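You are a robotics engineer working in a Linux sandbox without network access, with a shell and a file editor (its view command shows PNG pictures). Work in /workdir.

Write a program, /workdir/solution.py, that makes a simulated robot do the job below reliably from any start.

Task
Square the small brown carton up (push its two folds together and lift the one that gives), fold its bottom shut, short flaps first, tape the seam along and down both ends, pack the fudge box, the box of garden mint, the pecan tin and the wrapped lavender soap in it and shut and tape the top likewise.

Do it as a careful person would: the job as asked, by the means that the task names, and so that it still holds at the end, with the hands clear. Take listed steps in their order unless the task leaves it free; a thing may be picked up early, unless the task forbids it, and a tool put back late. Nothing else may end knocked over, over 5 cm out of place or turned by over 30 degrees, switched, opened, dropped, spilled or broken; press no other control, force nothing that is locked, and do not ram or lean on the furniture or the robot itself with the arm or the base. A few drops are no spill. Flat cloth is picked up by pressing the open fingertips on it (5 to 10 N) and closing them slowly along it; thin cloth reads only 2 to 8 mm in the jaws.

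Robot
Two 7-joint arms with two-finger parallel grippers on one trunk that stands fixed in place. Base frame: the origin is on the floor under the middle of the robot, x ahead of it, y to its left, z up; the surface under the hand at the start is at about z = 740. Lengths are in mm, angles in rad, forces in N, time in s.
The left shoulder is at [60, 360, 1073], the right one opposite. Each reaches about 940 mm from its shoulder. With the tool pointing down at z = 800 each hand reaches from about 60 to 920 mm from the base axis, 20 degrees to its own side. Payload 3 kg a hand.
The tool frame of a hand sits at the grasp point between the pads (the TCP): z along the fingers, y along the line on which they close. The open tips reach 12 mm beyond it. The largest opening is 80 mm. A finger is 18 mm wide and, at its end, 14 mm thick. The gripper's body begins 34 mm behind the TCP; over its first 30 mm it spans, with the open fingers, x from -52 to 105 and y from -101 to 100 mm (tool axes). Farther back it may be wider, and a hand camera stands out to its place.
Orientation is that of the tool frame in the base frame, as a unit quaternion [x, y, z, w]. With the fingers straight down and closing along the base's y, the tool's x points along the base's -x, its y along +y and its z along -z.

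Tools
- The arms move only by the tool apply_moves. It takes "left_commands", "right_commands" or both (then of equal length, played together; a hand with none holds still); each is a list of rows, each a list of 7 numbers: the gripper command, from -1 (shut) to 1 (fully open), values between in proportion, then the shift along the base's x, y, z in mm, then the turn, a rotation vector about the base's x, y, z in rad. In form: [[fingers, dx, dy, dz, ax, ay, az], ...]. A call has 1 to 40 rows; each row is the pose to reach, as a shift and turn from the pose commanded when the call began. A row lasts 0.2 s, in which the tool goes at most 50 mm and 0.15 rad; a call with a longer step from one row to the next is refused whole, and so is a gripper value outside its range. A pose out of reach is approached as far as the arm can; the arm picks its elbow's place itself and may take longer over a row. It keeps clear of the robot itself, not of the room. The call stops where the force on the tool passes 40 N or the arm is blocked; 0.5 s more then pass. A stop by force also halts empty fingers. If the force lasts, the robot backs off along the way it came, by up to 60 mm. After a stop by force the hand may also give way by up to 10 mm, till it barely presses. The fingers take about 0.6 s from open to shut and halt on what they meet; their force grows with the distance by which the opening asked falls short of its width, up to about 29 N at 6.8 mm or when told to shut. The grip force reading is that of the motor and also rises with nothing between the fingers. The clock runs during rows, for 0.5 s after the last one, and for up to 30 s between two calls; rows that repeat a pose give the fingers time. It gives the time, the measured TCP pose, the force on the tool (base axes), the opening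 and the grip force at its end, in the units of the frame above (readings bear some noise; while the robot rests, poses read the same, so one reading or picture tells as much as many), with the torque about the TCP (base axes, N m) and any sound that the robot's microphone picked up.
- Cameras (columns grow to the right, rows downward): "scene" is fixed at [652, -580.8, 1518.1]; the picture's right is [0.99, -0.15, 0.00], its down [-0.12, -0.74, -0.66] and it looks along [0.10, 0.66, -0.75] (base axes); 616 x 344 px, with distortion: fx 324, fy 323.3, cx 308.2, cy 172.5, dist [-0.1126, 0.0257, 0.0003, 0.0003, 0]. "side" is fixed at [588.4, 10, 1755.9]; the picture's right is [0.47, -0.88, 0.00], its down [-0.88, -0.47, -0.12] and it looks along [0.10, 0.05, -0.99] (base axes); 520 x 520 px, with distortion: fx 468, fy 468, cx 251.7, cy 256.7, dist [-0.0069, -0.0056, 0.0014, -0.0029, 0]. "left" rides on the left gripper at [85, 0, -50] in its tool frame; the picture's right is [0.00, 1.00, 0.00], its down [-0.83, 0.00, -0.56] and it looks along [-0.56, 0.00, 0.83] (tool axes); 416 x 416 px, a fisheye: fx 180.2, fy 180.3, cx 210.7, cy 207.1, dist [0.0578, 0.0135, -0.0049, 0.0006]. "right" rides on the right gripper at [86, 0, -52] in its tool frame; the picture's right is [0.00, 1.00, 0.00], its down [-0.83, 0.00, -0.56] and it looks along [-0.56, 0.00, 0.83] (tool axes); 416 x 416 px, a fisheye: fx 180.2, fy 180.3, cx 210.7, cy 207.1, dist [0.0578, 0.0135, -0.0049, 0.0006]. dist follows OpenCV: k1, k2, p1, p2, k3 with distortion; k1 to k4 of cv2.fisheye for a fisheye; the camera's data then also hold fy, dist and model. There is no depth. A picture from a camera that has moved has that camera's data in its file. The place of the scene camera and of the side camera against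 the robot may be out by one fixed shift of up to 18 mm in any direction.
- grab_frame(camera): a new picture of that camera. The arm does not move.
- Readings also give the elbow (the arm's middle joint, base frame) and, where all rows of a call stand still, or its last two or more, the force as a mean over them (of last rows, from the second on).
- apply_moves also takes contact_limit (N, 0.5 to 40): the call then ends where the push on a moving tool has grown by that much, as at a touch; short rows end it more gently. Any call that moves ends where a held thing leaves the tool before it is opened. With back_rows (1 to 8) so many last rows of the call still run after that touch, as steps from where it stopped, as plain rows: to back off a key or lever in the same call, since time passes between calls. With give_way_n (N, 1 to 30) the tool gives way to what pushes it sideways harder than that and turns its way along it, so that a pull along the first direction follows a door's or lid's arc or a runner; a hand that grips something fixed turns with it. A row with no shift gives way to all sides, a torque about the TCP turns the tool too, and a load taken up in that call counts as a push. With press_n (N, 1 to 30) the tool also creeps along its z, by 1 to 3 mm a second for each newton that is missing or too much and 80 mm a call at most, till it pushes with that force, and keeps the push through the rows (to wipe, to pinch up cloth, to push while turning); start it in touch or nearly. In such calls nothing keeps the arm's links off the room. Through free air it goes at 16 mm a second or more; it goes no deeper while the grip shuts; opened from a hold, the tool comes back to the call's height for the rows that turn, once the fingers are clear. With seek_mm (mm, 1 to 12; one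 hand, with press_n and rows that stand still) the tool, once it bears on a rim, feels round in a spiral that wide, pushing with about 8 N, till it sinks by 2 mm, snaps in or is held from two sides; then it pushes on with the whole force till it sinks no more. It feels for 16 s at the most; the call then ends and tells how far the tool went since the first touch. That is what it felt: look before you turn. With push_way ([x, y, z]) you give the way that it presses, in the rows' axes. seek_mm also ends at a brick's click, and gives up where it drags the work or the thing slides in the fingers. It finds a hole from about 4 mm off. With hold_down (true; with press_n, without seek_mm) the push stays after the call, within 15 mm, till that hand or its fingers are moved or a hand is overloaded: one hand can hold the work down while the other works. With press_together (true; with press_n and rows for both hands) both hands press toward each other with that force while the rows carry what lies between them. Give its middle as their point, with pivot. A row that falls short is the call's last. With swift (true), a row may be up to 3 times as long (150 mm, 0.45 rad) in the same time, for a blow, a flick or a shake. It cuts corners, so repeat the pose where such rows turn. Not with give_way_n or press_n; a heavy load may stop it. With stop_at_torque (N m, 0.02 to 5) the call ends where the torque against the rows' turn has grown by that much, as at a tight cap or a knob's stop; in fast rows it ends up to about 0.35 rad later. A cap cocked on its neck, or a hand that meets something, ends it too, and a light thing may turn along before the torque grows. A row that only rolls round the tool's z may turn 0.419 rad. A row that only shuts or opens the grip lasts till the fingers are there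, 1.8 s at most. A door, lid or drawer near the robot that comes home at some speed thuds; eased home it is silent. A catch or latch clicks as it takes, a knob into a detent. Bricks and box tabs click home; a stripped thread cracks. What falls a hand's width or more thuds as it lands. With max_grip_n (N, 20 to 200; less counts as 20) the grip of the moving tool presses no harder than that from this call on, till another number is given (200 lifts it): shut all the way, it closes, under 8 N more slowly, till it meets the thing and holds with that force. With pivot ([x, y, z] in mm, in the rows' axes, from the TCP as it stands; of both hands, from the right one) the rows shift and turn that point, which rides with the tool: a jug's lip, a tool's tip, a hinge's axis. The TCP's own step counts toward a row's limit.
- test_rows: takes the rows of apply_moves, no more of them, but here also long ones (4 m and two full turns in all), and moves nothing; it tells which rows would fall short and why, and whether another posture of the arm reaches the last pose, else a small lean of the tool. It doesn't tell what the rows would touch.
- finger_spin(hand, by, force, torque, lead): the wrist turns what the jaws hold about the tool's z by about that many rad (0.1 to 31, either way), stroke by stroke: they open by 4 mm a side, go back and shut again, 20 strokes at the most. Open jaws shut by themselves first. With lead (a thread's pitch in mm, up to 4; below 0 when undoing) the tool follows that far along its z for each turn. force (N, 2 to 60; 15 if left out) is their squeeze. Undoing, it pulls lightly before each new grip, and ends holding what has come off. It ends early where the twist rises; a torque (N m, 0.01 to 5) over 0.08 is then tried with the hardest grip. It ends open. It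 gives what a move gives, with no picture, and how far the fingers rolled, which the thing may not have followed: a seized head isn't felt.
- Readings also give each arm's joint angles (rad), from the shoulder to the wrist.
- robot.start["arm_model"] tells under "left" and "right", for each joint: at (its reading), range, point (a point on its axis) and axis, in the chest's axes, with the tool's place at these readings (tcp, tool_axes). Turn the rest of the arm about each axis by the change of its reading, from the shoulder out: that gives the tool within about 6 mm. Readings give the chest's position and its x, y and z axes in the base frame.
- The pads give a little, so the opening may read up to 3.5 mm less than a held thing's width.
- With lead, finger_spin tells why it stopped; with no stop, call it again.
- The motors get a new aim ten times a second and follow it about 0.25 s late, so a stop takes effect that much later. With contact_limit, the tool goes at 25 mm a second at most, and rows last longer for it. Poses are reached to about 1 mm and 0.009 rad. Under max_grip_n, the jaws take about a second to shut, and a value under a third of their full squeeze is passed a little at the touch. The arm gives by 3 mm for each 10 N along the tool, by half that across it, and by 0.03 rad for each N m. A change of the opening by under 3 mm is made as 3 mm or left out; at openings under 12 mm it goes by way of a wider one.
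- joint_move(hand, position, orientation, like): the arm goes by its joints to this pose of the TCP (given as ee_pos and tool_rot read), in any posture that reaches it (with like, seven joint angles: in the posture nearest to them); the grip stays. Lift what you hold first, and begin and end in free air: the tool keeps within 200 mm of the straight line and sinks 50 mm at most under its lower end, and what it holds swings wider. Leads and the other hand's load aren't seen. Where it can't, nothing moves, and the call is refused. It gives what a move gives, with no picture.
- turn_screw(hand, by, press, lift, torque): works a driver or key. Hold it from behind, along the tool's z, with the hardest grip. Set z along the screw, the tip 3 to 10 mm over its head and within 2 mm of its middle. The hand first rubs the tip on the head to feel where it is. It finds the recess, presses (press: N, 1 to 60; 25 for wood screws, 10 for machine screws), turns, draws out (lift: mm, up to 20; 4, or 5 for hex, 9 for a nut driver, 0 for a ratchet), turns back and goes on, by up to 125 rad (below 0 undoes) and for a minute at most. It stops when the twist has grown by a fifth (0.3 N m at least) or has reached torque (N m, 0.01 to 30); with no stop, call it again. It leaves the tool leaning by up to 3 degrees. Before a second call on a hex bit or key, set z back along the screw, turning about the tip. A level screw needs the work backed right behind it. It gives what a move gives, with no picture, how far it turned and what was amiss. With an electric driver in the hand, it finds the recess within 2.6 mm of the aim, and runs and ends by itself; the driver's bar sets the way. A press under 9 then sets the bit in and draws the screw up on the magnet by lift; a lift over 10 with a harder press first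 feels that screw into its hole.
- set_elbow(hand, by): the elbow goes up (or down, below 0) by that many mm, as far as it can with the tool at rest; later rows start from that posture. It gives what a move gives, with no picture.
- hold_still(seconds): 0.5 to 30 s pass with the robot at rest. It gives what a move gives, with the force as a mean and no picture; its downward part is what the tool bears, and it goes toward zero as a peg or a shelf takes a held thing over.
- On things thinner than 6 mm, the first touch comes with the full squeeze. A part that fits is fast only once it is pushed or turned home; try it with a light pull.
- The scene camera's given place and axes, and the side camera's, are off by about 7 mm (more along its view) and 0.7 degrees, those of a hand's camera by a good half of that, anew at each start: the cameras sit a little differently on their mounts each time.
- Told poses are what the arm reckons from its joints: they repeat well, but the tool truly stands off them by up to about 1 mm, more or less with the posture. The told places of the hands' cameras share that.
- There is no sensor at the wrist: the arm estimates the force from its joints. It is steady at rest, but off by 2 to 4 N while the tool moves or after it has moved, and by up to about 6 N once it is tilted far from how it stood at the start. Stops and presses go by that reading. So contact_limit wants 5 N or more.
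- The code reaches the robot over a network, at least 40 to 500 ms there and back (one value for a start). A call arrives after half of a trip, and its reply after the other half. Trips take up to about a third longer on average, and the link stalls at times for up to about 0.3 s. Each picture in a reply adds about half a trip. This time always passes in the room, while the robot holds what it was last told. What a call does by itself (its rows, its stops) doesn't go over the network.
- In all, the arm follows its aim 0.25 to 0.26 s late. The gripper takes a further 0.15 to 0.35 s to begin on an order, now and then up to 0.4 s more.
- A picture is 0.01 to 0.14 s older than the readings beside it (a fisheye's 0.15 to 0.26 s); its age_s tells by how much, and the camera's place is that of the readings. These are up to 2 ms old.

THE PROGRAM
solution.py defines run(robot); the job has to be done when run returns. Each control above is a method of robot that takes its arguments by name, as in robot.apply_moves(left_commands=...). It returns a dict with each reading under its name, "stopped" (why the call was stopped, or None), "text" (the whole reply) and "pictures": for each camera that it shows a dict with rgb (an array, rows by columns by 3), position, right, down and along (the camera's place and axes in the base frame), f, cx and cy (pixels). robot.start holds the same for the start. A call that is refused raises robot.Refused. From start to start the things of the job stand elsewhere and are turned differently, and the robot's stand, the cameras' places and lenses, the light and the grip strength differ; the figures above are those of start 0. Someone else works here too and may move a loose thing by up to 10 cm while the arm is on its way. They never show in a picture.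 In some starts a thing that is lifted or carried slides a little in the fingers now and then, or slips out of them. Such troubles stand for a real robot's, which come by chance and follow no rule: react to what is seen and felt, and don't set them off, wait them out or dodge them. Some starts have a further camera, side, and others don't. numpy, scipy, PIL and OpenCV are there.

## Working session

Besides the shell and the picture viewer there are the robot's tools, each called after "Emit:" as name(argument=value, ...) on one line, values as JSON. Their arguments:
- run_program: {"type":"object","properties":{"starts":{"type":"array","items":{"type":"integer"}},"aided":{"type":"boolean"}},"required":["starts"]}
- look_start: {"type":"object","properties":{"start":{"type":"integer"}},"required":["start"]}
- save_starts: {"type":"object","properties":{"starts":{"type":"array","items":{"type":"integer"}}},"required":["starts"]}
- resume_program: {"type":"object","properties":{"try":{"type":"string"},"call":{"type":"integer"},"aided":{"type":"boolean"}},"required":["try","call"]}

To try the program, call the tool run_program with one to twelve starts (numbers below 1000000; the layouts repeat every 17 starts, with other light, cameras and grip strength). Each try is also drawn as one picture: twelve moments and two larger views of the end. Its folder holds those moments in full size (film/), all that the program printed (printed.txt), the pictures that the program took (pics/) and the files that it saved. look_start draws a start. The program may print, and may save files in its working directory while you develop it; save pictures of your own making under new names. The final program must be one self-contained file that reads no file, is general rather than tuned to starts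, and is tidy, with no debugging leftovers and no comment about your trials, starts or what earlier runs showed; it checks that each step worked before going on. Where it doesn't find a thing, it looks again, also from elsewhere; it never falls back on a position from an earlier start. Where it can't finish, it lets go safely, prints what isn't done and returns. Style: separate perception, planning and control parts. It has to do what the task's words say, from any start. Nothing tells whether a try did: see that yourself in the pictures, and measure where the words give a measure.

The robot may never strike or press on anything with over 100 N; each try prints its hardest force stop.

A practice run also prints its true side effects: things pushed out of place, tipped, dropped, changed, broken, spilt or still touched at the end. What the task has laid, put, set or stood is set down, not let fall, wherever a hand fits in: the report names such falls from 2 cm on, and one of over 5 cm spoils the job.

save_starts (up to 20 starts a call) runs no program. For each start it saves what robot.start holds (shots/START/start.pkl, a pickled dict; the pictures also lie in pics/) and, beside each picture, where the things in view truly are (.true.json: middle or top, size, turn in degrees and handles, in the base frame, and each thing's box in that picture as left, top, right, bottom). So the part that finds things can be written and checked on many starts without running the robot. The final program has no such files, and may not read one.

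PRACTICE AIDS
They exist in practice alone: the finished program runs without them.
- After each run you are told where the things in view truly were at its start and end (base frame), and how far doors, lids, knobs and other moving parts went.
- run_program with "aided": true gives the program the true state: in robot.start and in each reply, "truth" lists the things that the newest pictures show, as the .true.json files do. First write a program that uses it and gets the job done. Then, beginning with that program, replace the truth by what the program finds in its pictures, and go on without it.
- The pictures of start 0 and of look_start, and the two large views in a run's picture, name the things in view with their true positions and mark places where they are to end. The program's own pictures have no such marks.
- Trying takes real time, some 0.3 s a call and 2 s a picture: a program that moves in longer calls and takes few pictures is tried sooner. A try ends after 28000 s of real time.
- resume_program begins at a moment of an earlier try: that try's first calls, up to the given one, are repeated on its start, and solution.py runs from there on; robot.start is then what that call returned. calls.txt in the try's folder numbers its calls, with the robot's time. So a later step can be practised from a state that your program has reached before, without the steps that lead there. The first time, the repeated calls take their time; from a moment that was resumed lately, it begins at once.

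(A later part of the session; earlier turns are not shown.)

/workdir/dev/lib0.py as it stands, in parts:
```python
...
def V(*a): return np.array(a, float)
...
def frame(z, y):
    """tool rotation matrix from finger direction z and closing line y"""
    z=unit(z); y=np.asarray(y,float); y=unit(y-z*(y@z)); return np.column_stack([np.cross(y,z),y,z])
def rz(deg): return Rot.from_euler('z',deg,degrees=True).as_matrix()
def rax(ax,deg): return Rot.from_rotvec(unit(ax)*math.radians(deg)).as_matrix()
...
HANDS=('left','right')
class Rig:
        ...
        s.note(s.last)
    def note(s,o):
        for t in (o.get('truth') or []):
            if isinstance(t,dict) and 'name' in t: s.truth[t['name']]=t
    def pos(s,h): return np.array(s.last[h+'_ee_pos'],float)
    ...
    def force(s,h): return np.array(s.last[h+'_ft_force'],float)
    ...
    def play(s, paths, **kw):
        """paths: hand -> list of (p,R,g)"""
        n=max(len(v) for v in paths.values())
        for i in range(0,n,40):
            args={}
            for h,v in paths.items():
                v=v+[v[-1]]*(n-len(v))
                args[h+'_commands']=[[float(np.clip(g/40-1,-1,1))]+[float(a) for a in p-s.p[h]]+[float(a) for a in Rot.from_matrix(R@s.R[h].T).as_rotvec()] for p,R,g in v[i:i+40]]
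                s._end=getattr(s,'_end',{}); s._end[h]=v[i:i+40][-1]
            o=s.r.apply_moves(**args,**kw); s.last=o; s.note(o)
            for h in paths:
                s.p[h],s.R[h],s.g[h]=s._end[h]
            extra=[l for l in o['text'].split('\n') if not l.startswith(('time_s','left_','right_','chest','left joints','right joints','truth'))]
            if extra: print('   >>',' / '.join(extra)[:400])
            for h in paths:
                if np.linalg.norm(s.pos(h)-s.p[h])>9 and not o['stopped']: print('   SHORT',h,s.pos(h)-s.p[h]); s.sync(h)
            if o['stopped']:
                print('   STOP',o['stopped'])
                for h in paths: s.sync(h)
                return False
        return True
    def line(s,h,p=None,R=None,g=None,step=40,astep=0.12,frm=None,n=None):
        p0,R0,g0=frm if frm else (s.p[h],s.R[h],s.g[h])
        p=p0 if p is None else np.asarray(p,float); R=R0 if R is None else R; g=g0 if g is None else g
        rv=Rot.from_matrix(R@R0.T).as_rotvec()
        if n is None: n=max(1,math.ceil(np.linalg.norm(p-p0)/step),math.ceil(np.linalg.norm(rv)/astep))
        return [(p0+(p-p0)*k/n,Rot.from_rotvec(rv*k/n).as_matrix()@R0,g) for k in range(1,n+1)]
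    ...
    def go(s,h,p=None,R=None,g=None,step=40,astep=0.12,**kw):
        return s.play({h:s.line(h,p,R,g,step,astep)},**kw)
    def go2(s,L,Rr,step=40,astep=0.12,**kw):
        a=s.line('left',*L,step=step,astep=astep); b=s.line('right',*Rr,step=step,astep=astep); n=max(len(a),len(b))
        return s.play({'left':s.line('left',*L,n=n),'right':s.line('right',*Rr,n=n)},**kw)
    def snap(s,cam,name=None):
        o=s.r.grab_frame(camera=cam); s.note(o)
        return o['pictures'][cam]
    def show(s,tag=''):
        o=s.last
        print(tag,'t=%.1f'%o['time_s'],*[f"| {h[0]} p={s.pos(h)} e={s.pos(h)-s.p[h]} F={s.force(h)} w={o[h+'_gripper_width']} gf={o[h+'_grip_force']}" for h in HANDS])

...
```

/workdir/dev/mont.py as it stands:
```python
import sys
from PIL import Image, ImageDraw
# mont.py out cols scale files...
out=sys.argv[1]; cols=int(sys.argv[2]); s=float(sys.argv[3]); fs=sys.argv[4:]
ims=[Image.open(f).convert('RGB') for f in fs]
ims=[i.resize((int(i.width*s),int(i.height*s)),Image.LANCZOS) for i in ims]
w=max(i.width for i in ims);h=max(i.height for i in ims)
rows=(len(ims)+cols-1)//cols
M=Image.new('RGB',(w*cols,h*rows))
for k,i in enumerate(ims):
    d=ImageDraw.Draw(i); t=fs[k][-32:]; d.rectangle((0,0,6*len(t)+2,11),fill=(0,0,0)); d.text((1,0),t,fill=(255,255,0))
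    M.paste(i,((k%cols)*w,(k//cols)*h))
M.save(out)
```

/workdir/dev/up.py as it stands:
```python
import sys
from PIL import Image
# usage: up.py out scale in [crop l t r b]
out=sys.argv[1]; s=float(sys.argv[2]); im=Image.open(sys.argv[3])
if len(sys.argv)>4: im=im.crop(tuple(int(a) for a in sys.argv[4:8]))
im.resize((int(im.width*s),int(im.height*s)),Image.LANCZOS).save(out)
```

Emit:
run_program(starts=[0], aided=true)

```text
start 0: the program ran to its end; ended at 41 s after 32 calls; force stops 0; side effects: cp gun is still touched; picture: runs/003_start0/film.png
truly, at the start (base frame, mm): fudge box middle [739.0, 313.0, 760.0], turned 180.0 degrees; small brown carton inside top [691.0, -50.0, 818.0], turned -93.0 degrees; box of garden mint middle [738.0, 213.0, 764.0], turned 180.0 degrees; pecan tin middle [642.0, 313.0, 763.0], turned 180.0 degrees; wrapped lavender soap middle [641.0, 218.0, 757.0], turned 180.0 degrees; small brown carton back bottom flap middle [640.0, -197.0, 751.0], turned to 0.0 degrees (shut 90.0, open 0.0); small brown carton back wall middle [729.0, -202.0, 751.0], turned to 178.0 degrees (shut 90.0, open 0.0); small brown carton right wall middle [728.0, -232.0, 744.0], turned to 2.0 degrees (shut 90.0, open 0.0); small brown carton front bottom flap middle [647.0, -48.0, 742.0], turned to 0.0 degrees (shut 90.0, open 0.0); small brown carton back top flap middle [818.0, -206.0, 751.0], turned to 0.0 degrees (shut 90.0, open 0.0); small brown carton left bottom flap middle [652.0, -18.0, 748.0], turned to 0.0 degrees (shut 90.0, open 0.0); lid middle [750.0, 610.0, 1010.0], turned 90.0 degrees; small brown carton left wall middle [737.0, -22.0, 748.0], turned to 2.0 degrees (shut 90.0, open 0.0); wooden gift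 tray middle [693.0, 263.0, 745.0], turned 180.0 degrees; blue tape gun middle [783.0, -437.0, 769.0], turned -3.0 degrees; small brown carton front top flap middle [824.0, -56.0, 742.0], turned to 0.0 degrees (shut 90.0, open 0.0)
truly, at the end (base frame, mm): fudge box middle [739.0, 313.0, 760.0], turned 180.0 degrees; small brown carton inside top [691.0, -50.0, 818.0], turned -93.0 degrees; box of garden mint middle [738.0, 213.0, 764.0], turned 180.0 degrees; pecan tin middle [642.0, 313.0, 763.0], turned 180.0 degrees; wrapped lavender soap middle [641.0, 218.0, 757.0], turned 180.0 degrees; blue tape gun middle [521.0, -145.0, 947.0], turned 121.0 degrees; small brown carton back bottom flap middle [640.0, -197.0, 751.0], turned to 0.0 degrees (shut 90.0, open 0.0); small brown carton back wall middle [729.0, -202.0, 751.0], turned to 178.0 degrees (shut 90.0, open 0.0); small brown carton right wall middle [728.0, -232.0, 744.0], turned to 2.0 degrees (shut 90.0, open 0.0); small brown carton front bottom flap middle [647.0, -48.0, 742.0], turned to 0.0 degrees (shut 90.0, open 0.0); small brown carton left bottom flap middle [652.0, -18.0, 748.0], turned to 0.0 degrees (shut 90.0, open 0.0); small brown carton left wall middle [737.0, -22.0, 748.0], turned to 2.0 degrees (shut 90.0, open 0.0); wooden gift tray middle [693.0, 263.0, 745.0], turned 180.0 degrees; small brown carton back top flap middle [818.0, -206.0, 751.0], turned to 0.0 degrees (shut 90.0, open 0.0); small brown carton left top flap middle [822.0, -26.0, 748.0], turned to 0.0 degrees (shut 90.0, open 0.0); small brown carton front top flap middle [824.0, -56.0, 742.0], turned to 0.0 degrees (shut 90.0, open 0.0)
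truly, parts that move: small brown carton back bottom flap turns from 90 (shut) to 0 (open) degrees: 0 at the start, 0 to 0 on the way, 0 at the end; small brown carton back wall turns from 90 (shut) to 0 (open) degrees: 178 at the start, 178 to 178 on the way, 178 at the end; small brown carton right wall turns from 90 (shut) to 0 (open) degrees: 2 at the start, 2 to 2 on the way, 2 at the end; small brown carton front bottom flap turns from 90 (shut) to 0 (open) degrees: 0 at the start, 0 to 0 on the way, 0 at the end; small brown carton back top flap turns from 90 (shut) to 0 (open) degrees: 0 at the start, 0 to 0 on the way, 0 at the end; small brown carton left bottom flap turns from 90 (shut) to 0 (open) degrees: 0 at the start, 0 to 0 on the way, 0 at the end; small brown carton left wall turns from 90 (shut) to 0 (open) degrees: 2 at the start, 2 to 2 on the way, 2 at the end; small brown carton front top flap turns from 90 (shut) to 0 (open) degrees: 0 at the start, 0 to 0 on the way, 0 at the end
97.1, 355.1, 1397.1]
right_ee_pos: [719.5, -451.2, 949.5]
right_tool_rot: [0.026, 1.0, 0.0, 0.0]
right_ft_force: [-0.8, -1.4, -5.0]
right_mean force: [-0.41, -1.35, -5.07]
right_torque: [0.12, 0.15, -0.1]
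right_gripper_width: 22.0
right_grip_force: 28.8
right_joint angles: [-0.094, 0.478, -0.049, 1.723, 0.028, 0.941, -0.101]
right_elbow: [276.9, -385.0, 1316.0]
chest position: [0.2, -0.2, 1072.9]
chest axes: [[1.0, 0.0, -0.0001], [0.0, 1.0, 0.0001], [0.0001, -0.0001, 1.0]]
 t=15.2 | l p=[ 559.   329.7 1072.7] e=[0. 0. 0.] F=[-1.3 -0.6  0.1] w=80.0 gf=0.0 | r p=[ 559.3 -199.8  899.8] e=[-0.7  0.2 -0.2] F=[-0.5 -0.7 -4.4] w=22.0 gf=29.0
 t=18.1 | l p=[ 644.8   35.3 1009.9] e=[-0.2  0.3 -0.1] F=[-2.8 -0.5  0.4] w=80.0 gf=0.1 | r p=[ 560.  -200.8  899.9] e=[ 0.  -0.8 -0.1] F=[ 0.1  1.2 -4.5] w=22.0 gf=28.8
 t=19.3 | l p=[644.6  35.  960.9] e=[-0.4  0.   0.9] F=[-2.7 -0.7  0.3] w=80.0 gf=0.0 | r p=[ 559.9 -200.   899.7] e=[-0.1  0.  -0.3] F=[-0.6  1.7 -4.9] w=22.0 gf=29.1
 t=20.4 | l p=[644.3  94.9 959.7] e=[-0.7 -0.1 -0.3] F=[-2.  -1.1 -0.6] w=80.0 gf=0.1 | r p=[ 560.2 -200.1  899.6] e=[ 0.2 -0.1 -0.4] F=[ 0.   1.1 -6.3] w=22.0 gf=29.3
 t=21.5 | l p=[615.2  35.6 959.7] e=[ 0.2  0.6 -0.3] F=[-2.2  0.6 -1.6] w=80.0 gf=0.0 | r p=[ 560.1 -200.1  899.3] e=[ 0.1 -0.1 -0.7] F=[-0.1  1.2 -6.5] w=22.0 gf=28.6
 t=23.5 | l p=[705.4  35.3 960.6] e=[0.4 0.3 0.6] F=[-3.6  0.4 -1.3] w=80.0 gf=0.0 | r p=[ 560.1 -200.2  899.3] e=[ 0.1 -0.2 -0.7] F=[ 1.2 -0.2 -5.9] w=22.0 gf=28.8
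 t=28.7 | l p=[ 600.5  198.9 1049.5] e=[ 0.5 -1.1 -0.5] F=[-2.8 -1.8  1.9] w=80.0 gf=0.1 | r p=[ 559.7 -200.3  949.3] e=[-0.3 -0.3 -0.7] F=[  0.3   4.  -10.6] w=22.0 gf=29.1
 t=31.0 | l p=[ 645.4   75.5 1050.2] e=[0.4 0.5 0.2] F=[-2.1  0.  -1. ] w=80.0 gf=0.1 | r p=[ 560.2 -200.5  949.6] e=[ 0.2 -0.5 -0.4] F=[-0.6  2.3 -7.6] w=22.0 gf=29.6
 t=32.1 | l p=[ 645.    95.  1009.8] e=[ 0.   0.  -0.2] F=[-2.8  0.4 -0.3] w=80.0 gf=0.2 | r p=[ 560.  -200.5  949.7] e=[ 0.  -0.5 -0.3] F=[-0.8  2.3 -7.6] w=22.0 gf=29.1
 t=37.9 | l p=[ 600.1  200.  1050. ] e=[0.1 0.  0. ] F=[-0.6  0.5 -1.7] w=80.0 gf=0.1 | r p=[ 560.3 -200.8  949.7] e=[ 0.3 -0.8 -0.3] F=[ 1.6 -3.2 -4. ] w=22.0 gf=28.9
 t=39.3 | l p=[ 645.7   75.4 1050. ] e=[0.7 0.4 0. ] F=[-1.6  1.  -0.1] w=80.0 gf=0.1 | r p=[ 560.2 -200.4  949.8] e=[ 0.2 -0.4 -0.2] F=[-0.1 -2.3 -5.3] w=22.0 gf=29.1
 t=40.4 | l p=[ 645.1   95.  1010. ] e=[0.1 0.  0. ] F=[-1.1  0.2 -1.7] w=80.0 gf=0.1 | r p=[ 560.3 -200.5  949.7] e=[ 0.3 -0.5 -0.3] F=[ 0.5 -2.7 -5.2] w=22.0 gf=28.8
```

```bash
cd /workdir; python3 dev/mont.py v/a.png 3 1.3 $(ls runs/003_start0/pics/*_{right,left}.png | grep -v 000_ | head -9)
```

```text
(no output)
```

View /workdir/v/a.png

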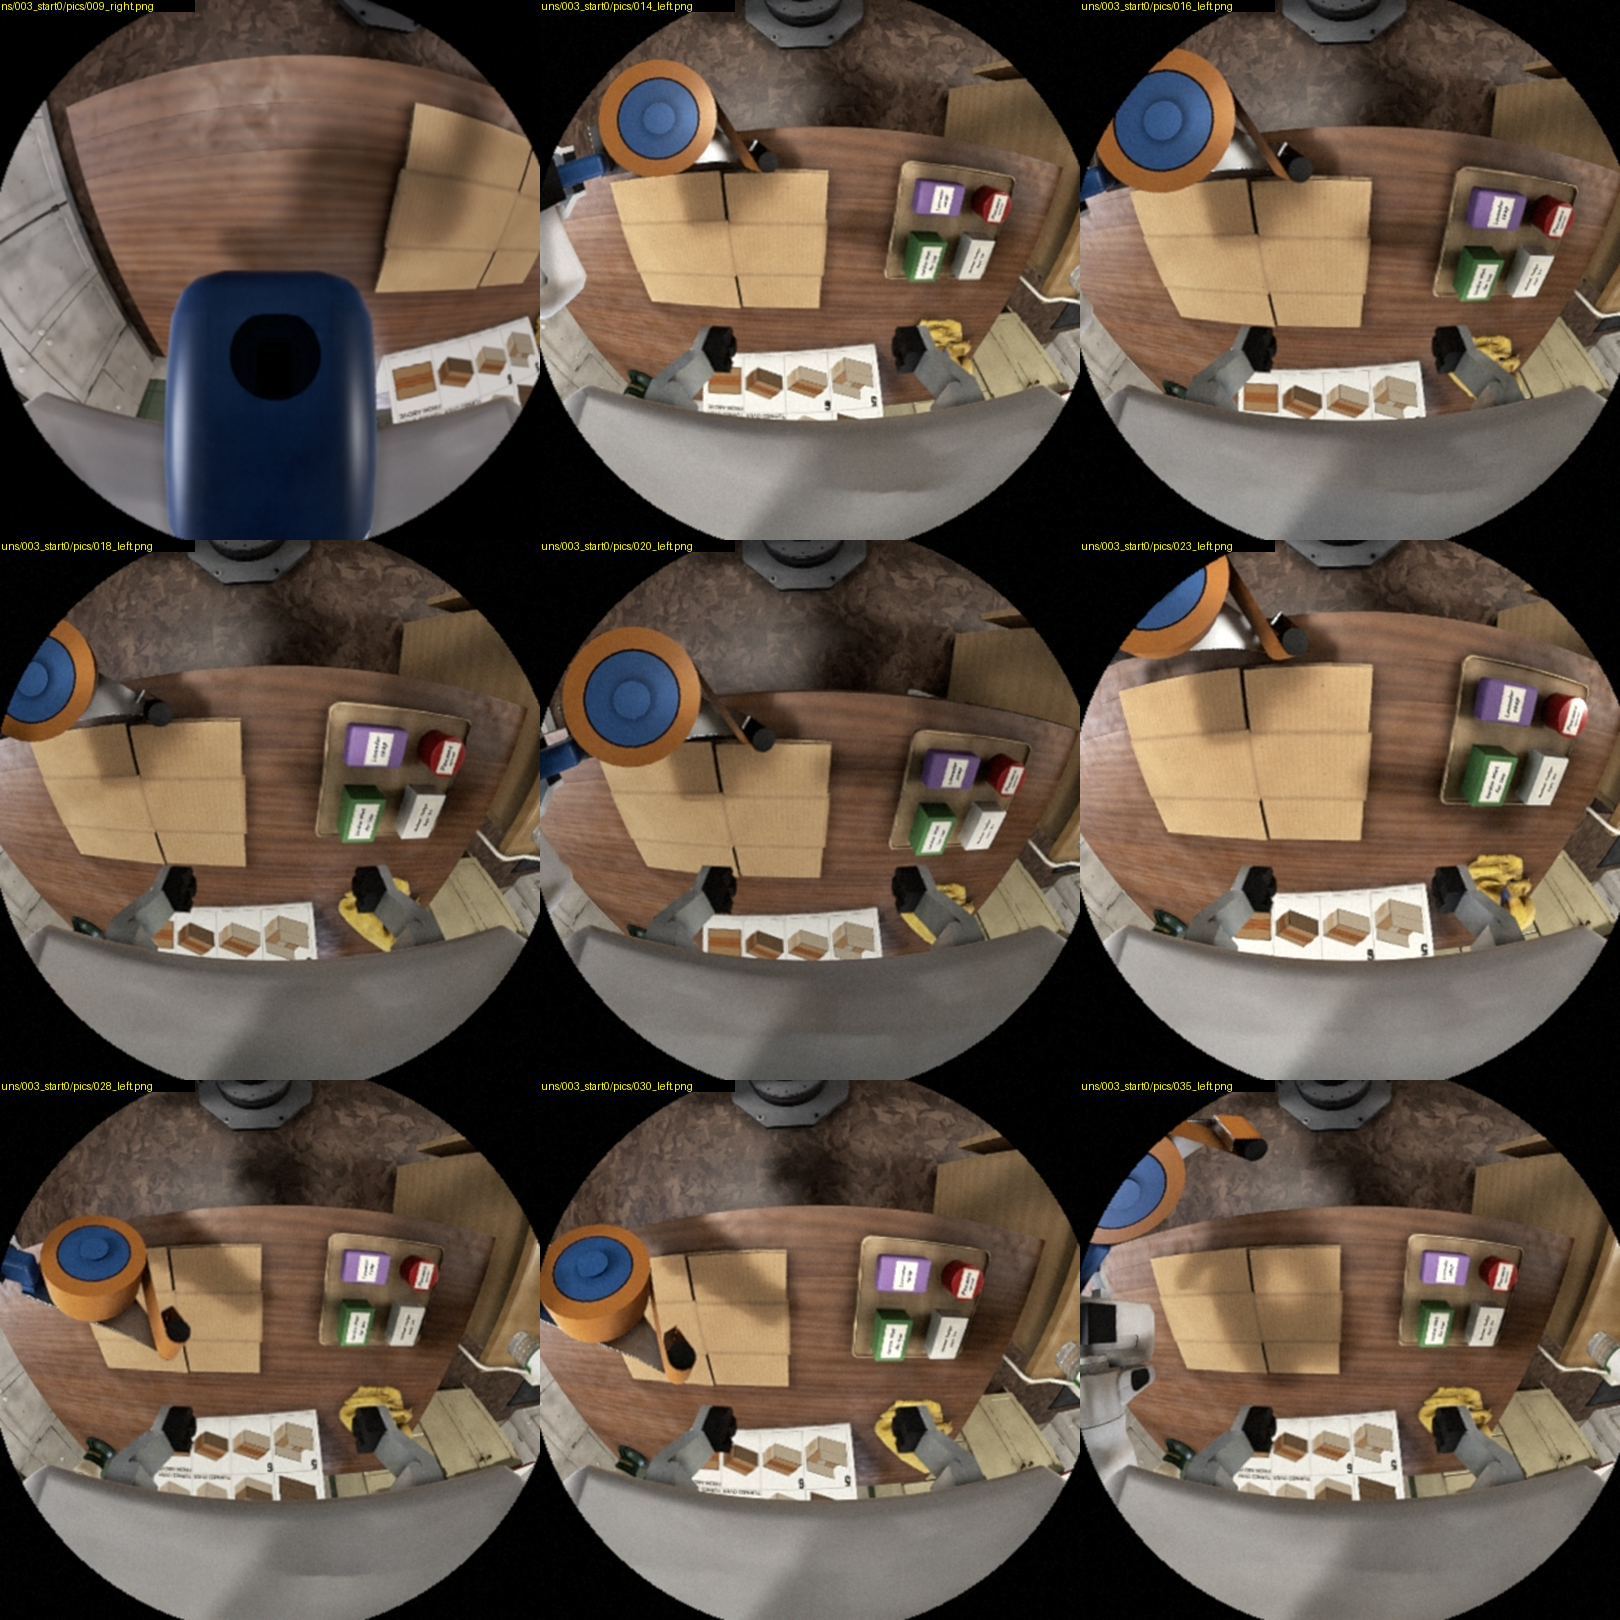

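```bash
cd /workdir; P=runs/003_start0/pics; python3 dev/up.py v/1.png 5 $P/016_left.png 90 60 210 180;python3 dev/up.py v/2.png 5 $P/023_left.png 80 0 200 120;python3 dev/up.py v/3.png 5 $P/030_left.png 40 130 160 250;python3 dev/up.py v/4.png 5 $P/035_left.png 50 0 170 120; python3 dev/up.py v/5.png 5 $P/037_left.png 30 0 150 120; python3 dev/up.py v/6.png 5 runs/002_start0/pics/014_right.png 50 50 170 170; python3 dev/mont.py v/a.png 3 1 v/[1-6].png
```

```text
(no output)
```

View /workdir/v/a.png

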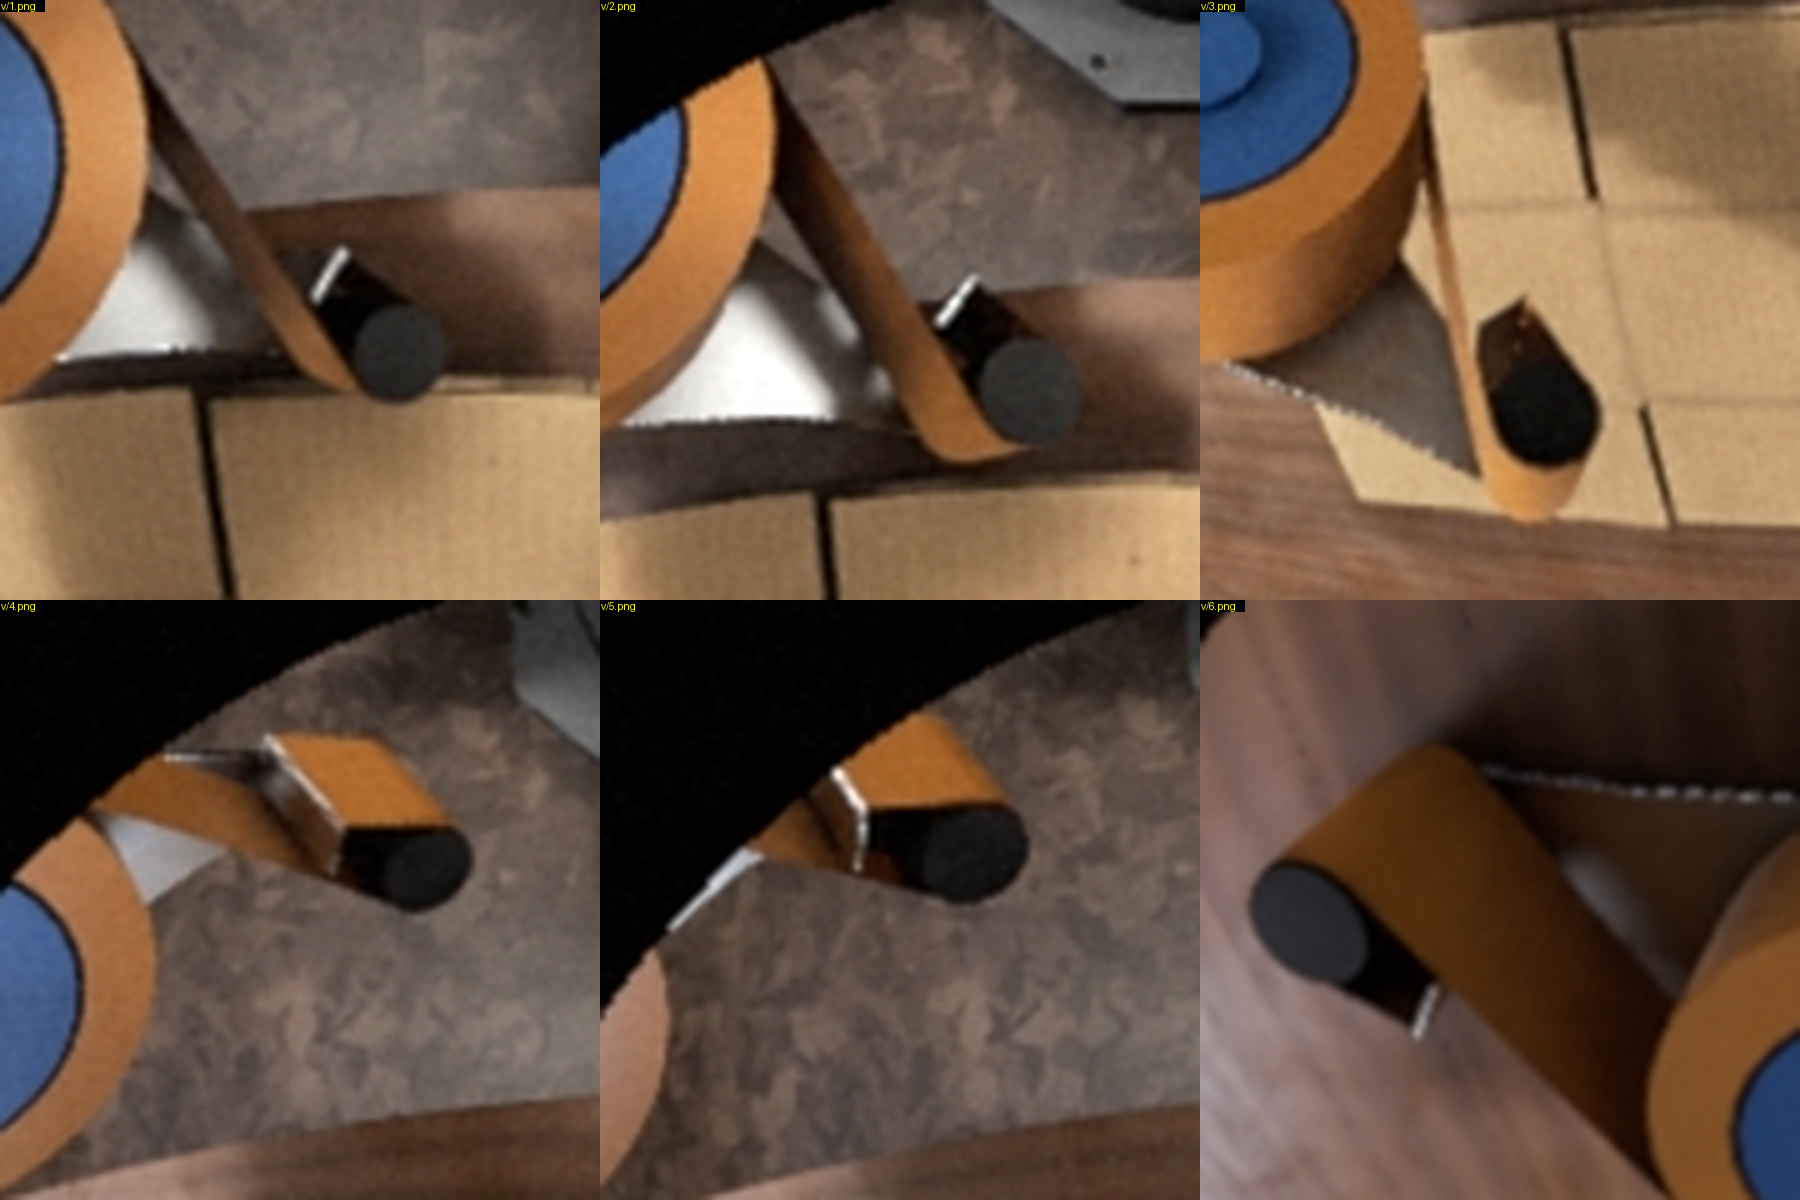

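```bash
cd /workdir; cat > dev/cam.py <<'E'
import json, numpy as np, cv2
from PIL import Image
def load(path):
    p=json.load(open(path[:-4]+'.json')); p={k:(np.array(v,float) if isinstance(v,list) else v) for k,v in p.items()}
    p['rgb']=np.array(Image.open(path).convert('RGB')); return p
def project(pic,P):
    P=np.asarray(P,float); d=P-pic['position']
    x,y,z=d@pic['right'],d@pic['down'],d@pic['along']
    k=pic.get('dist',np.zeros(5)); fy=pic.get('fy',pic['f'])
    if pic.get('model')=='fisheye':
        r=np.hypot(x,y)+1e-9; t=np.arctan2(r,z); td=t*(1+k[0]*t**2+k[1]*t**4+k[2]*t**6+k[3]*t**8)
        a,b=x/r*td,y/r*td
    else:
        x,y=x/z,y/z; r2=x*x+y*y; f=1+k[0]*r2+k[1]*r2**2+k[4]*r2**3
        a=x*f+2*k[2]*x*y+k[3]*(r2+2*x*x); b=y*f+k[2]*(r2+2*y*y)+2*k[3]*x*y
    return np.stack([pic['cx']+pic['f']*a,pic['cy']+fy*b],-1)
def ortho(pic,o,ex,ey,xr,yr,res):
    X,Y=np.meshgrid(np.arange(xr[0],xr[1],res),np.arange(yr[1],yr[0],-res))
    uv=project(pic,o+X[...,None]*ex+Y[...,None]*ey).astype(np.float32)
    return cv2.remap(pic['rgb'],uv[...,0],uv[...,1],cv2.INTER_CUBIC)
E
cat > dev/t.py <<'E'
import sys; sys.path.insert(0,'dev')
from cam import *
c,s=np.cos(np.radians(-3)),np.sin(np.radians(-3)); ex=np.array([c,s,0]);ey=np.array([-s,c,0])
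out=[]
for f,z in [('004',794),('014',794),('004',784),('004',742)]:
    pic=load(f'runs/002_start0/pics/{f}_right.png')
    im=ortho(pic,np.array([783,-437,z]),ex,ey,(-170,170),(-80,80),0.4).copy()
    im=np.clip(im*1.4,0,255).astype(np.uint8)
    for x in range(-160,170,20):
        cv2.line(im,(int((x+170)/.4),0),(int((x+170)/.4),400),(0,255,0) if x%100==0 else (90,140,90),1); cv2.putText(im,str(x),(int((x+170)/.4),12),0,.35,(255,255,0))
    for y in range(-60,80,20):
        cv2.line(im,(0,int((80-y)/.4)),(850,int((80-y)/.4)),(0,255,0) if y==0 else (90,140,90),1); cv2.putText(im,str(y),(0,int((80-y)/.4)),0,.35,(255,255,0))
    out.append(im)
Image.fromarray(np.vstack([np.hstack(out[:2]),np.hstack(out[2:])])).save('v/a.png')
E
python3 dev/t.py
cat >> dev/lib0.py <<'E'
def ang(g,tag='',cam='side'):
    if cam: g.snap(cam)
    T=g.truth; cur={t['name'] for t in g.cur}
    s=' '.join(f"{n[19:].replace(' bottom flap','B').replace(' top flap','T').replace(' wall','W')}={t['now']:.0f}" for n,t in sorted(T.items()) if 'now' in t and n in cur and n.startswith('small'))
    c=T.get('small brown carton inside'); c2=T.get('small brown carton') if 'small brown carton' in cur else None
    print('  [%s]'%tag,s,'in',c['top'],c['yaw'],(c2['centre'],c2['tilt']) if c2 else '')
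E
python3 - <<'E'
s=open('dev/lib0.py').read()
s=s.replace("""    def note(s,o):
""","""    def note(s,o):
        s.cur=o.get('truth') or []
""")
s=s.replace("if extra: print","if extra and not o['stopped']: print")
open('dev/lib0.py','w').write(s)
E
cat > dev/e2.py <<'E'
def run(robot):
    g=Rig(robot)
    c=g.truth['small brown carton inside']; yaw=c['yaw']
    u=rz(yaw)@V(1,0,0); v=rz(yaw)@V(0,1,0); Z=V(0,0,1)
    O=V(c['top'][0],c['top'][1],740)+45*v
    def P(a,b,z): return O+a*u+b*v+z*Z
    # camera side (tool +x) away from the carton
    RL=frame(-Z,np.cross(-Z,-u)); RR=frame(-Z,np.cross(-Z,u))
    print(RL[:,0],RR[:,0])
    g.go2((P(-135,0,120),RL,0),(P(285,0,120),RR,0)); g.show()
    g.go2((P(-135,0,15),RL,0),(P(285,0,15),RR,0),step=20); g.show()
    g.snap('left'); g.snap('right')
    g.go('left',P(-116,0,15),step=5); g.show(); ang(g)
    for k in range(6):
        g.go('right',P(270-2*k,0,15),step=3); g.show(); ang(g,k,None)
    def tilt(R,deg): return rax(v,deg)@R
    for th in (5,10,15,20,30,40):
        t=math.radians(th)
        g.go('right',P(105+150*math.cos(t)+8,0,max(15,3+150*math.sin(t))),step=5); g.show(); ang(g,th,None)
    ang(g); g.snap('scene')
E
cat dev/lib0.py dev/e2.py > solution.py
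```

```text
(no output)
```

View /workdir/v/a.png

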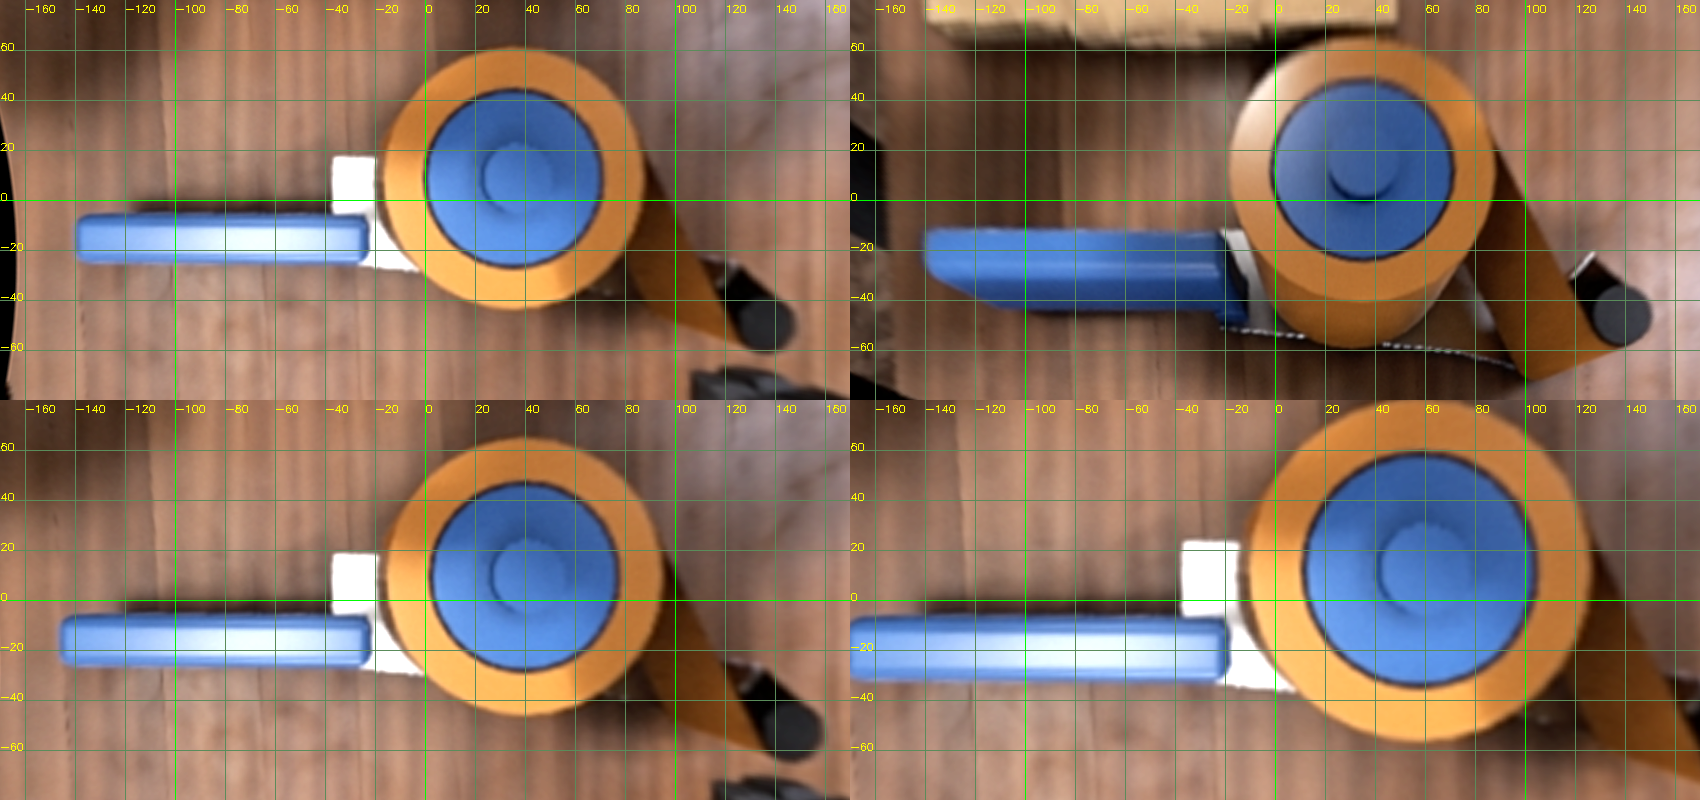

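Emit:
run_program(starts=[8], aided=true)

```text
start 8: the program ran to its end; ended at 22 s after 20 calls; force stops 0; side effects: none; picture: runs/004_start8/film.png
truly, at the start (base frame, mm): small brown carton middle [624.0, -102.0, 742.0], turned -88.0 degrees; fudge box middle [643.0, 136.0, 760.0], turned 53.0 degrees; small brown carton inside top [579.0, -103.0, 818.0], turned -88.0 degrees; box of garden mint middle [564.0, 197.0, 764.0], turned 53.0 degrees; pecan tin middle [702.0, 213.0, 763.0], turned 53.0 degrees; wrapped lavender soap middle [626.0, 271.0, 757.0], turned 53.0 degrees; small brown carton front bottom flap middle [535.0, -104.0, 742.0], turned to 0.0 degrees (shut 90.0, open 0.0); small brown carton left bottom flap middle [538.0, -74.0, 748.0], turned to 0.0 degrees (shut 90.0, open 0.0); small brown carton back bottom flap middle [539.0, -254.0, 751.0], turned to 0.0 degrees (shut 90.0, open 0.0); wooden gift tray middle [631.0, 202.0, 745.0], turned 53.0 degrees; small brown carton left wall middle [623.0, -71.0, 748.0], turned to 2.0 degrees (shut 90.0, open 0.0); small brown carton back wall middle [628.0, -251.0, 751.0], turned to 178.0 degrees (shut 90.0, open 0.0); small brown carton right bottom flap middle [543.0, -284.0, 744.0], turned to -0.0 degrees (shut 90.0, open 0.0); small brown carton right wall middle [628.0, -282.0, 744.0], turned to 2.0 degrees (shut 90.0, open 0.0); small brown carton left top flap middle [708.0, -69.0, 748.0], turned to 0.0 degrees (shut 90.0, open 0.0); small brown carton front top flap middle [712.0, -99.0, 742.0], turned to 0.0 degrees (shut 90.0, open 0.0)
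truly, at the end (base frame, mm): small brown carton middle [623.0, -100.0, 742.0], turned -88.0 degrees; fudge box middle [643.0, 136.0, 760.0], turned 53.0 degrees; small brown carton inside top [579.0, -101.0, 818.0], turned -88.0 degrees; box of garden mint middle [564.0, 197.0, 764.0], turned 53.0 degrees; pecan tin middle [702.0, 213.0, 763.0], turned 53.0 degrees; wrapped lavender soap middle [626.0, 271.0, 757.0], turned 53.0 degrees; small brown carton left wall middle [623.0, -70.0, 748.0], turned to 2.0 degrees (shut 90.0, open 0.0); small brown carton right wall middle [628.0, -280.0, 744.0], turned to 2.0 degrees (shut 90.0, open 0.0); small brown carton left bottom flap middle [538.0, -72.0, 748.0], turned to 0.0 degrees (shut 90.0, open 0.0); small brown carton left top flap middle [708.0, -67.0, 748.0], turned to 0.0 degrees (shut 90.0, open 0.0); small brown carton back wall middle [627.0, -250.0, 751.0], turned to 178.0 degrees (shut 90.0, open 0.0); small brown carton right top flap middle [713.0, -277.0, 744.0], turned to -0.0 degrees (shut 90.0, open 0.0); small brown carton right bottom flap middle [543.0, -282.0, 744.0], turned to -0.0 degrees (shut 90.0, open 0.0); small brown carton front bottom flap middle [535.0, -102.0, 742.0], turned to 0.0 degrees (shut 90.0, open 0.0); small brown carton front top flap middle [712.0, -97.0, 742.0], turned to 0.0 degrees (shut 90.0, open 0.0); small brown carton back top flap middle [716.0, -247.0, 751.0], turned to 0.0 degrees (shut 90.0, open 0.0)
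truly, parts that move: small brown carton front bottom flap turns from 90 (shut) to 0 (open) degrees: 0 at the start, 0 to 0 on the way, 0 at the end; small brown carton left bottom flap turns from 90 (shut) to 0 (open) degrees: 0 at the start, 0 to 0 on the way, 0 at the end; small brown carton back bottom flap turns from 90 (shut) to 0 (open) degrees: 0 at the start, 0 to 0 on the way, 0 at the end; small brown carton left wall turns from 90 (shut) to 0 (open) degrees: 2 at the start, 2 to 2 on the way, 2 at the end; small brown carton back wall turns from 90 (shut) to 0 (open) degrees: 178 at the start, 178 to 178 on the way, 178 at the end; small brown carton right bottom flap turns from 90 (shut) to 0 (open) degrees: -0 at the start, -0 to -0 on the way, -0 at the end; small brown carton right wall turns from 90 (shut) to 0 (open) degrees: 2 at the start, 2 to 2 on the way, 2 at the end; small brown carton left top flap turns from 90 (shut) to 0 (open) degrees: 0 at the start, 0 to 0 on the way, 0 at the end
T=0 backW=178 frontB=0 leftB=0 leftT=0 leftW=2 rightB=-0 rightT=-0 rightW=2 in [579.0, -101.0, 818.0] -88.0 ([623.0, -100.0, 742.0], 0)
 t=13.2 | l p=[620.2  15.2 754.8] e=[ 0.3  0.7 -0.2] F=[-1.3  4.3  0.6] w=0.0 gf=18.8 | r p=[ 633.1 -362.6  754.8] e=[ 0.1 -1.3 -0.2] F=[-0.3 -4.4 -0.3] w=0.0 gf=18.4
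  [5] backT=0 backW=178 frontB=0 leftB=0 leftT=0 leftW=2 rightB=-0 rightT=-0 rightW=2 in [579.0, -100.0, 819.0] -89.0 ([624.0, -99.0, 742.0], 0)
 t=13.9 | l p=[620.1  14.  755. ] e=[ 0.2 -0.5  0. ] F=[-0.4  2.1  1.2] w=0.0 gf=18.3 | r p=[ 633.  -363.4  755.8] e=[-0.1  0.3 -0.3] F=[-0.9 -1.  -1.1] w=0.0 gf=18.3
  [5] backT=0 backW=178 frontB=0 leftB=0 leftT=0 leftW=2 rightB=-0 rightT=-0 rightW=2 in [579.0, -101.0, 819.0] -89.0 ([623.0, -100.0, 742.0], 0)
 t=15.2 | l p=[620.1  14.  755. ] e=[ 0.2 -0.5  0. ] F=[-0.4  1.1  1.4] w=0.0 gf=18.5 | r p=[ 633.1 -362.1  769.2] e=[ 0.  -0.1  0.2] F=[-0.1 -0.4 -2.1] w=0.0 gf=18.3
  [10] backT=0 backW=178 frontB=0 leftB=0 leftT=0 leftW=2 rightB=-0 rightT=-0 rightW=2 in [579.0, -101.0, 818.0] -88.0 ([623.0, -100.0, 742.0], 0)
 t=16.4 | l p=[620.1  14.1 755. ] e=[ 0.2 -0.4  0. ] F=[-0.4  1.1  1.4] w=0.0 gf=18.8 | r p=[ 633.3 -359.   781.9] e=[0.3 0.2 0.1] F=[-0.7 -1.  -2.1] w=0.0 gf=18.6
  [15] backT=0 backW=178 frontB=0 leftB=0 leftT=0 leftW=2 rightB=-0 rightT=-0 rightW=2 in [579.0, -101.0, 818.0] -88.0 ([623.0, -100.0, 742.0], 0)
 t=17.6 | l p=[620.2  14.1 754.9] e=[ 0.3 -0.4 -0.1] F=[-0.4  1.1  1.4] w=0.0 gf=19.0 | r p=[ 632.9 -355.6  794.2] e=[ 0.1 -0.4 -0.1] F=[ 0.9  0.3 -0.7] w=0.0 gf=18.4
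  [20] backT=0 backW=178 frontB=0 leftB=0 leftT=0 leftW=2 rightB=-0 rightT=-0 rightW=2 in [579.0, -101.0, 818.0] -88.0 ([623.0, -100.0, 742.0], 0)
 t=19.4 | l p=[620.2  14.  754.9] e=[ 0.3 -0.5 -0.1] F=[-0.3  1.   1.4] w=0.0 gf=18.6 | r p=[ 632.4 -344.7  818.2] e=[-0.  -0.5  0.2] F=[-0.5 -0.7  0. ] w=0.0 gf=18.7
  [30] backT=0 backW=178 frontB=0 frontT=0 leftB=0 leftT=0 leftW=2 rightB=-0 rightT=-0 rightW=2 in [579.0, -101.0, 818.0] -88.0 ([623.0, -100.0, 742.0], 0)
 t=21.2 | l p=[620.1  14.  754.9] e=[ 0.2 -0.5 -0.1] F=[-0.4  1.1  1.4] w=0.0 gf=18.6 | r p=[ 631.4 -329.5  839.1] e=[-0.5 -0.3 -0.3] F=[-0.1 -1.3 -1.4] w=0.0 gf=17.7
  [40] backT=0 backW=178 frontB=0 frontT=0 leftB=0 leftT=0 leftW=2 rightB=-0 rightT=-0 rightW=2 in [579.0, -101.0, 818.0] -88.0 ([623.0, -100.0, 742.0], 0)
  [] backT=0 backW=178 frontB=0 frontT=0 leftB=0 leftT=0 leftW=2 rightB=-0 rightT=-0 rightW=2 in [579.0, -101.0, 818.0] -88.0 ([623.0, -100.0, 742.0], 0)
```

```bash
cd /workdir; python3 - <<'E'
s=open('dev/lib0.py').read()
i=s.index('def ang(')
s=s[:i]+'''
def ang(g,tag='',cam=None,hands='lr'):
    if cam: g.snap(cam)
    T=g.truth; cur={t['name'] for t in g.cur}
    def a(n):
        n='small brown carton '+n
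        return '%d'%round(T[n]['now']) if n in cur else '?'
    w=[a(n+' wall') for n in ('left','right','back')]
    s='W '+','.join(w)+' B '+','.join(a(n+' bottom flap') for n in ('left','right','front','back'))+' T '+','.join(a(n+' top flap') for n in ('left','right','front','back'))
    c=T.get('small brown carton inside'); c2=T.get('small brown carton') if 'small brown carton' in cur else None
    hs=''.join(f" |{h[0]} {np.round(g.pos(h)).astype(int).tolist()} F{np.round(g.force(h)).astype(int).tolist()} w{g.last[h+'_gripper_width']:.0f}" for h in HANDS if h[0] in hands)
    print('[%s]'%tag,s,'in',[int(x) for x in c['top']],int(c['yaw']),('t%d'%c2['tilt']) if c2 else '',hs.replace(', ',','))
Z=V(0,0,1)
'''
open('dev/lib0.py','w').write(s)
E
cat > dev/e2.py <<'E'
def run(robot):
    g=Rig(robot)
    c=g.truth['small brown carton inside']; yaw=c['yaw']
    u=rz(yaw)@V(1,0,0); v=rz(yaw)@V(0,1,0)
    O=V(c['top'][0],c['top'][1],740)+45*v
    def P(a,b,z): return O+a*u+b*v+z*Z
    RL=frame(-Z,np.cross(-Z,-u)); RR=frame(-Z,np.cross(-Z,u))
    g.go2((P(-135,0,120),RL,0),(P(285,0,120),RR,0))
    g.go2((P(-135,0,14),RL,0),(P(285,0,14),RR,0),step=20)
    g.snap('left'); g.snap('right')
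    g.go2((P(-114,0,14),),(P(263,0,14),),step=5); ang(g,'touch','side')
    for k in range(4):
        g.go('right',P(261-2*k,0,14),step=3); ang(g,k)
    for th in (3,6,10,15,20,30,40):
        t=math.radians(th)
        g.go('right',P(105+150*math.cos(t)+2,0,12+150*math.sin(t)),step=3); ang(g,th)
    ang(g,'end','side'); g.snap('scene')
E
cat dev/lib0.py dev/e2.py > solution.py
```

```text
(no output)
```

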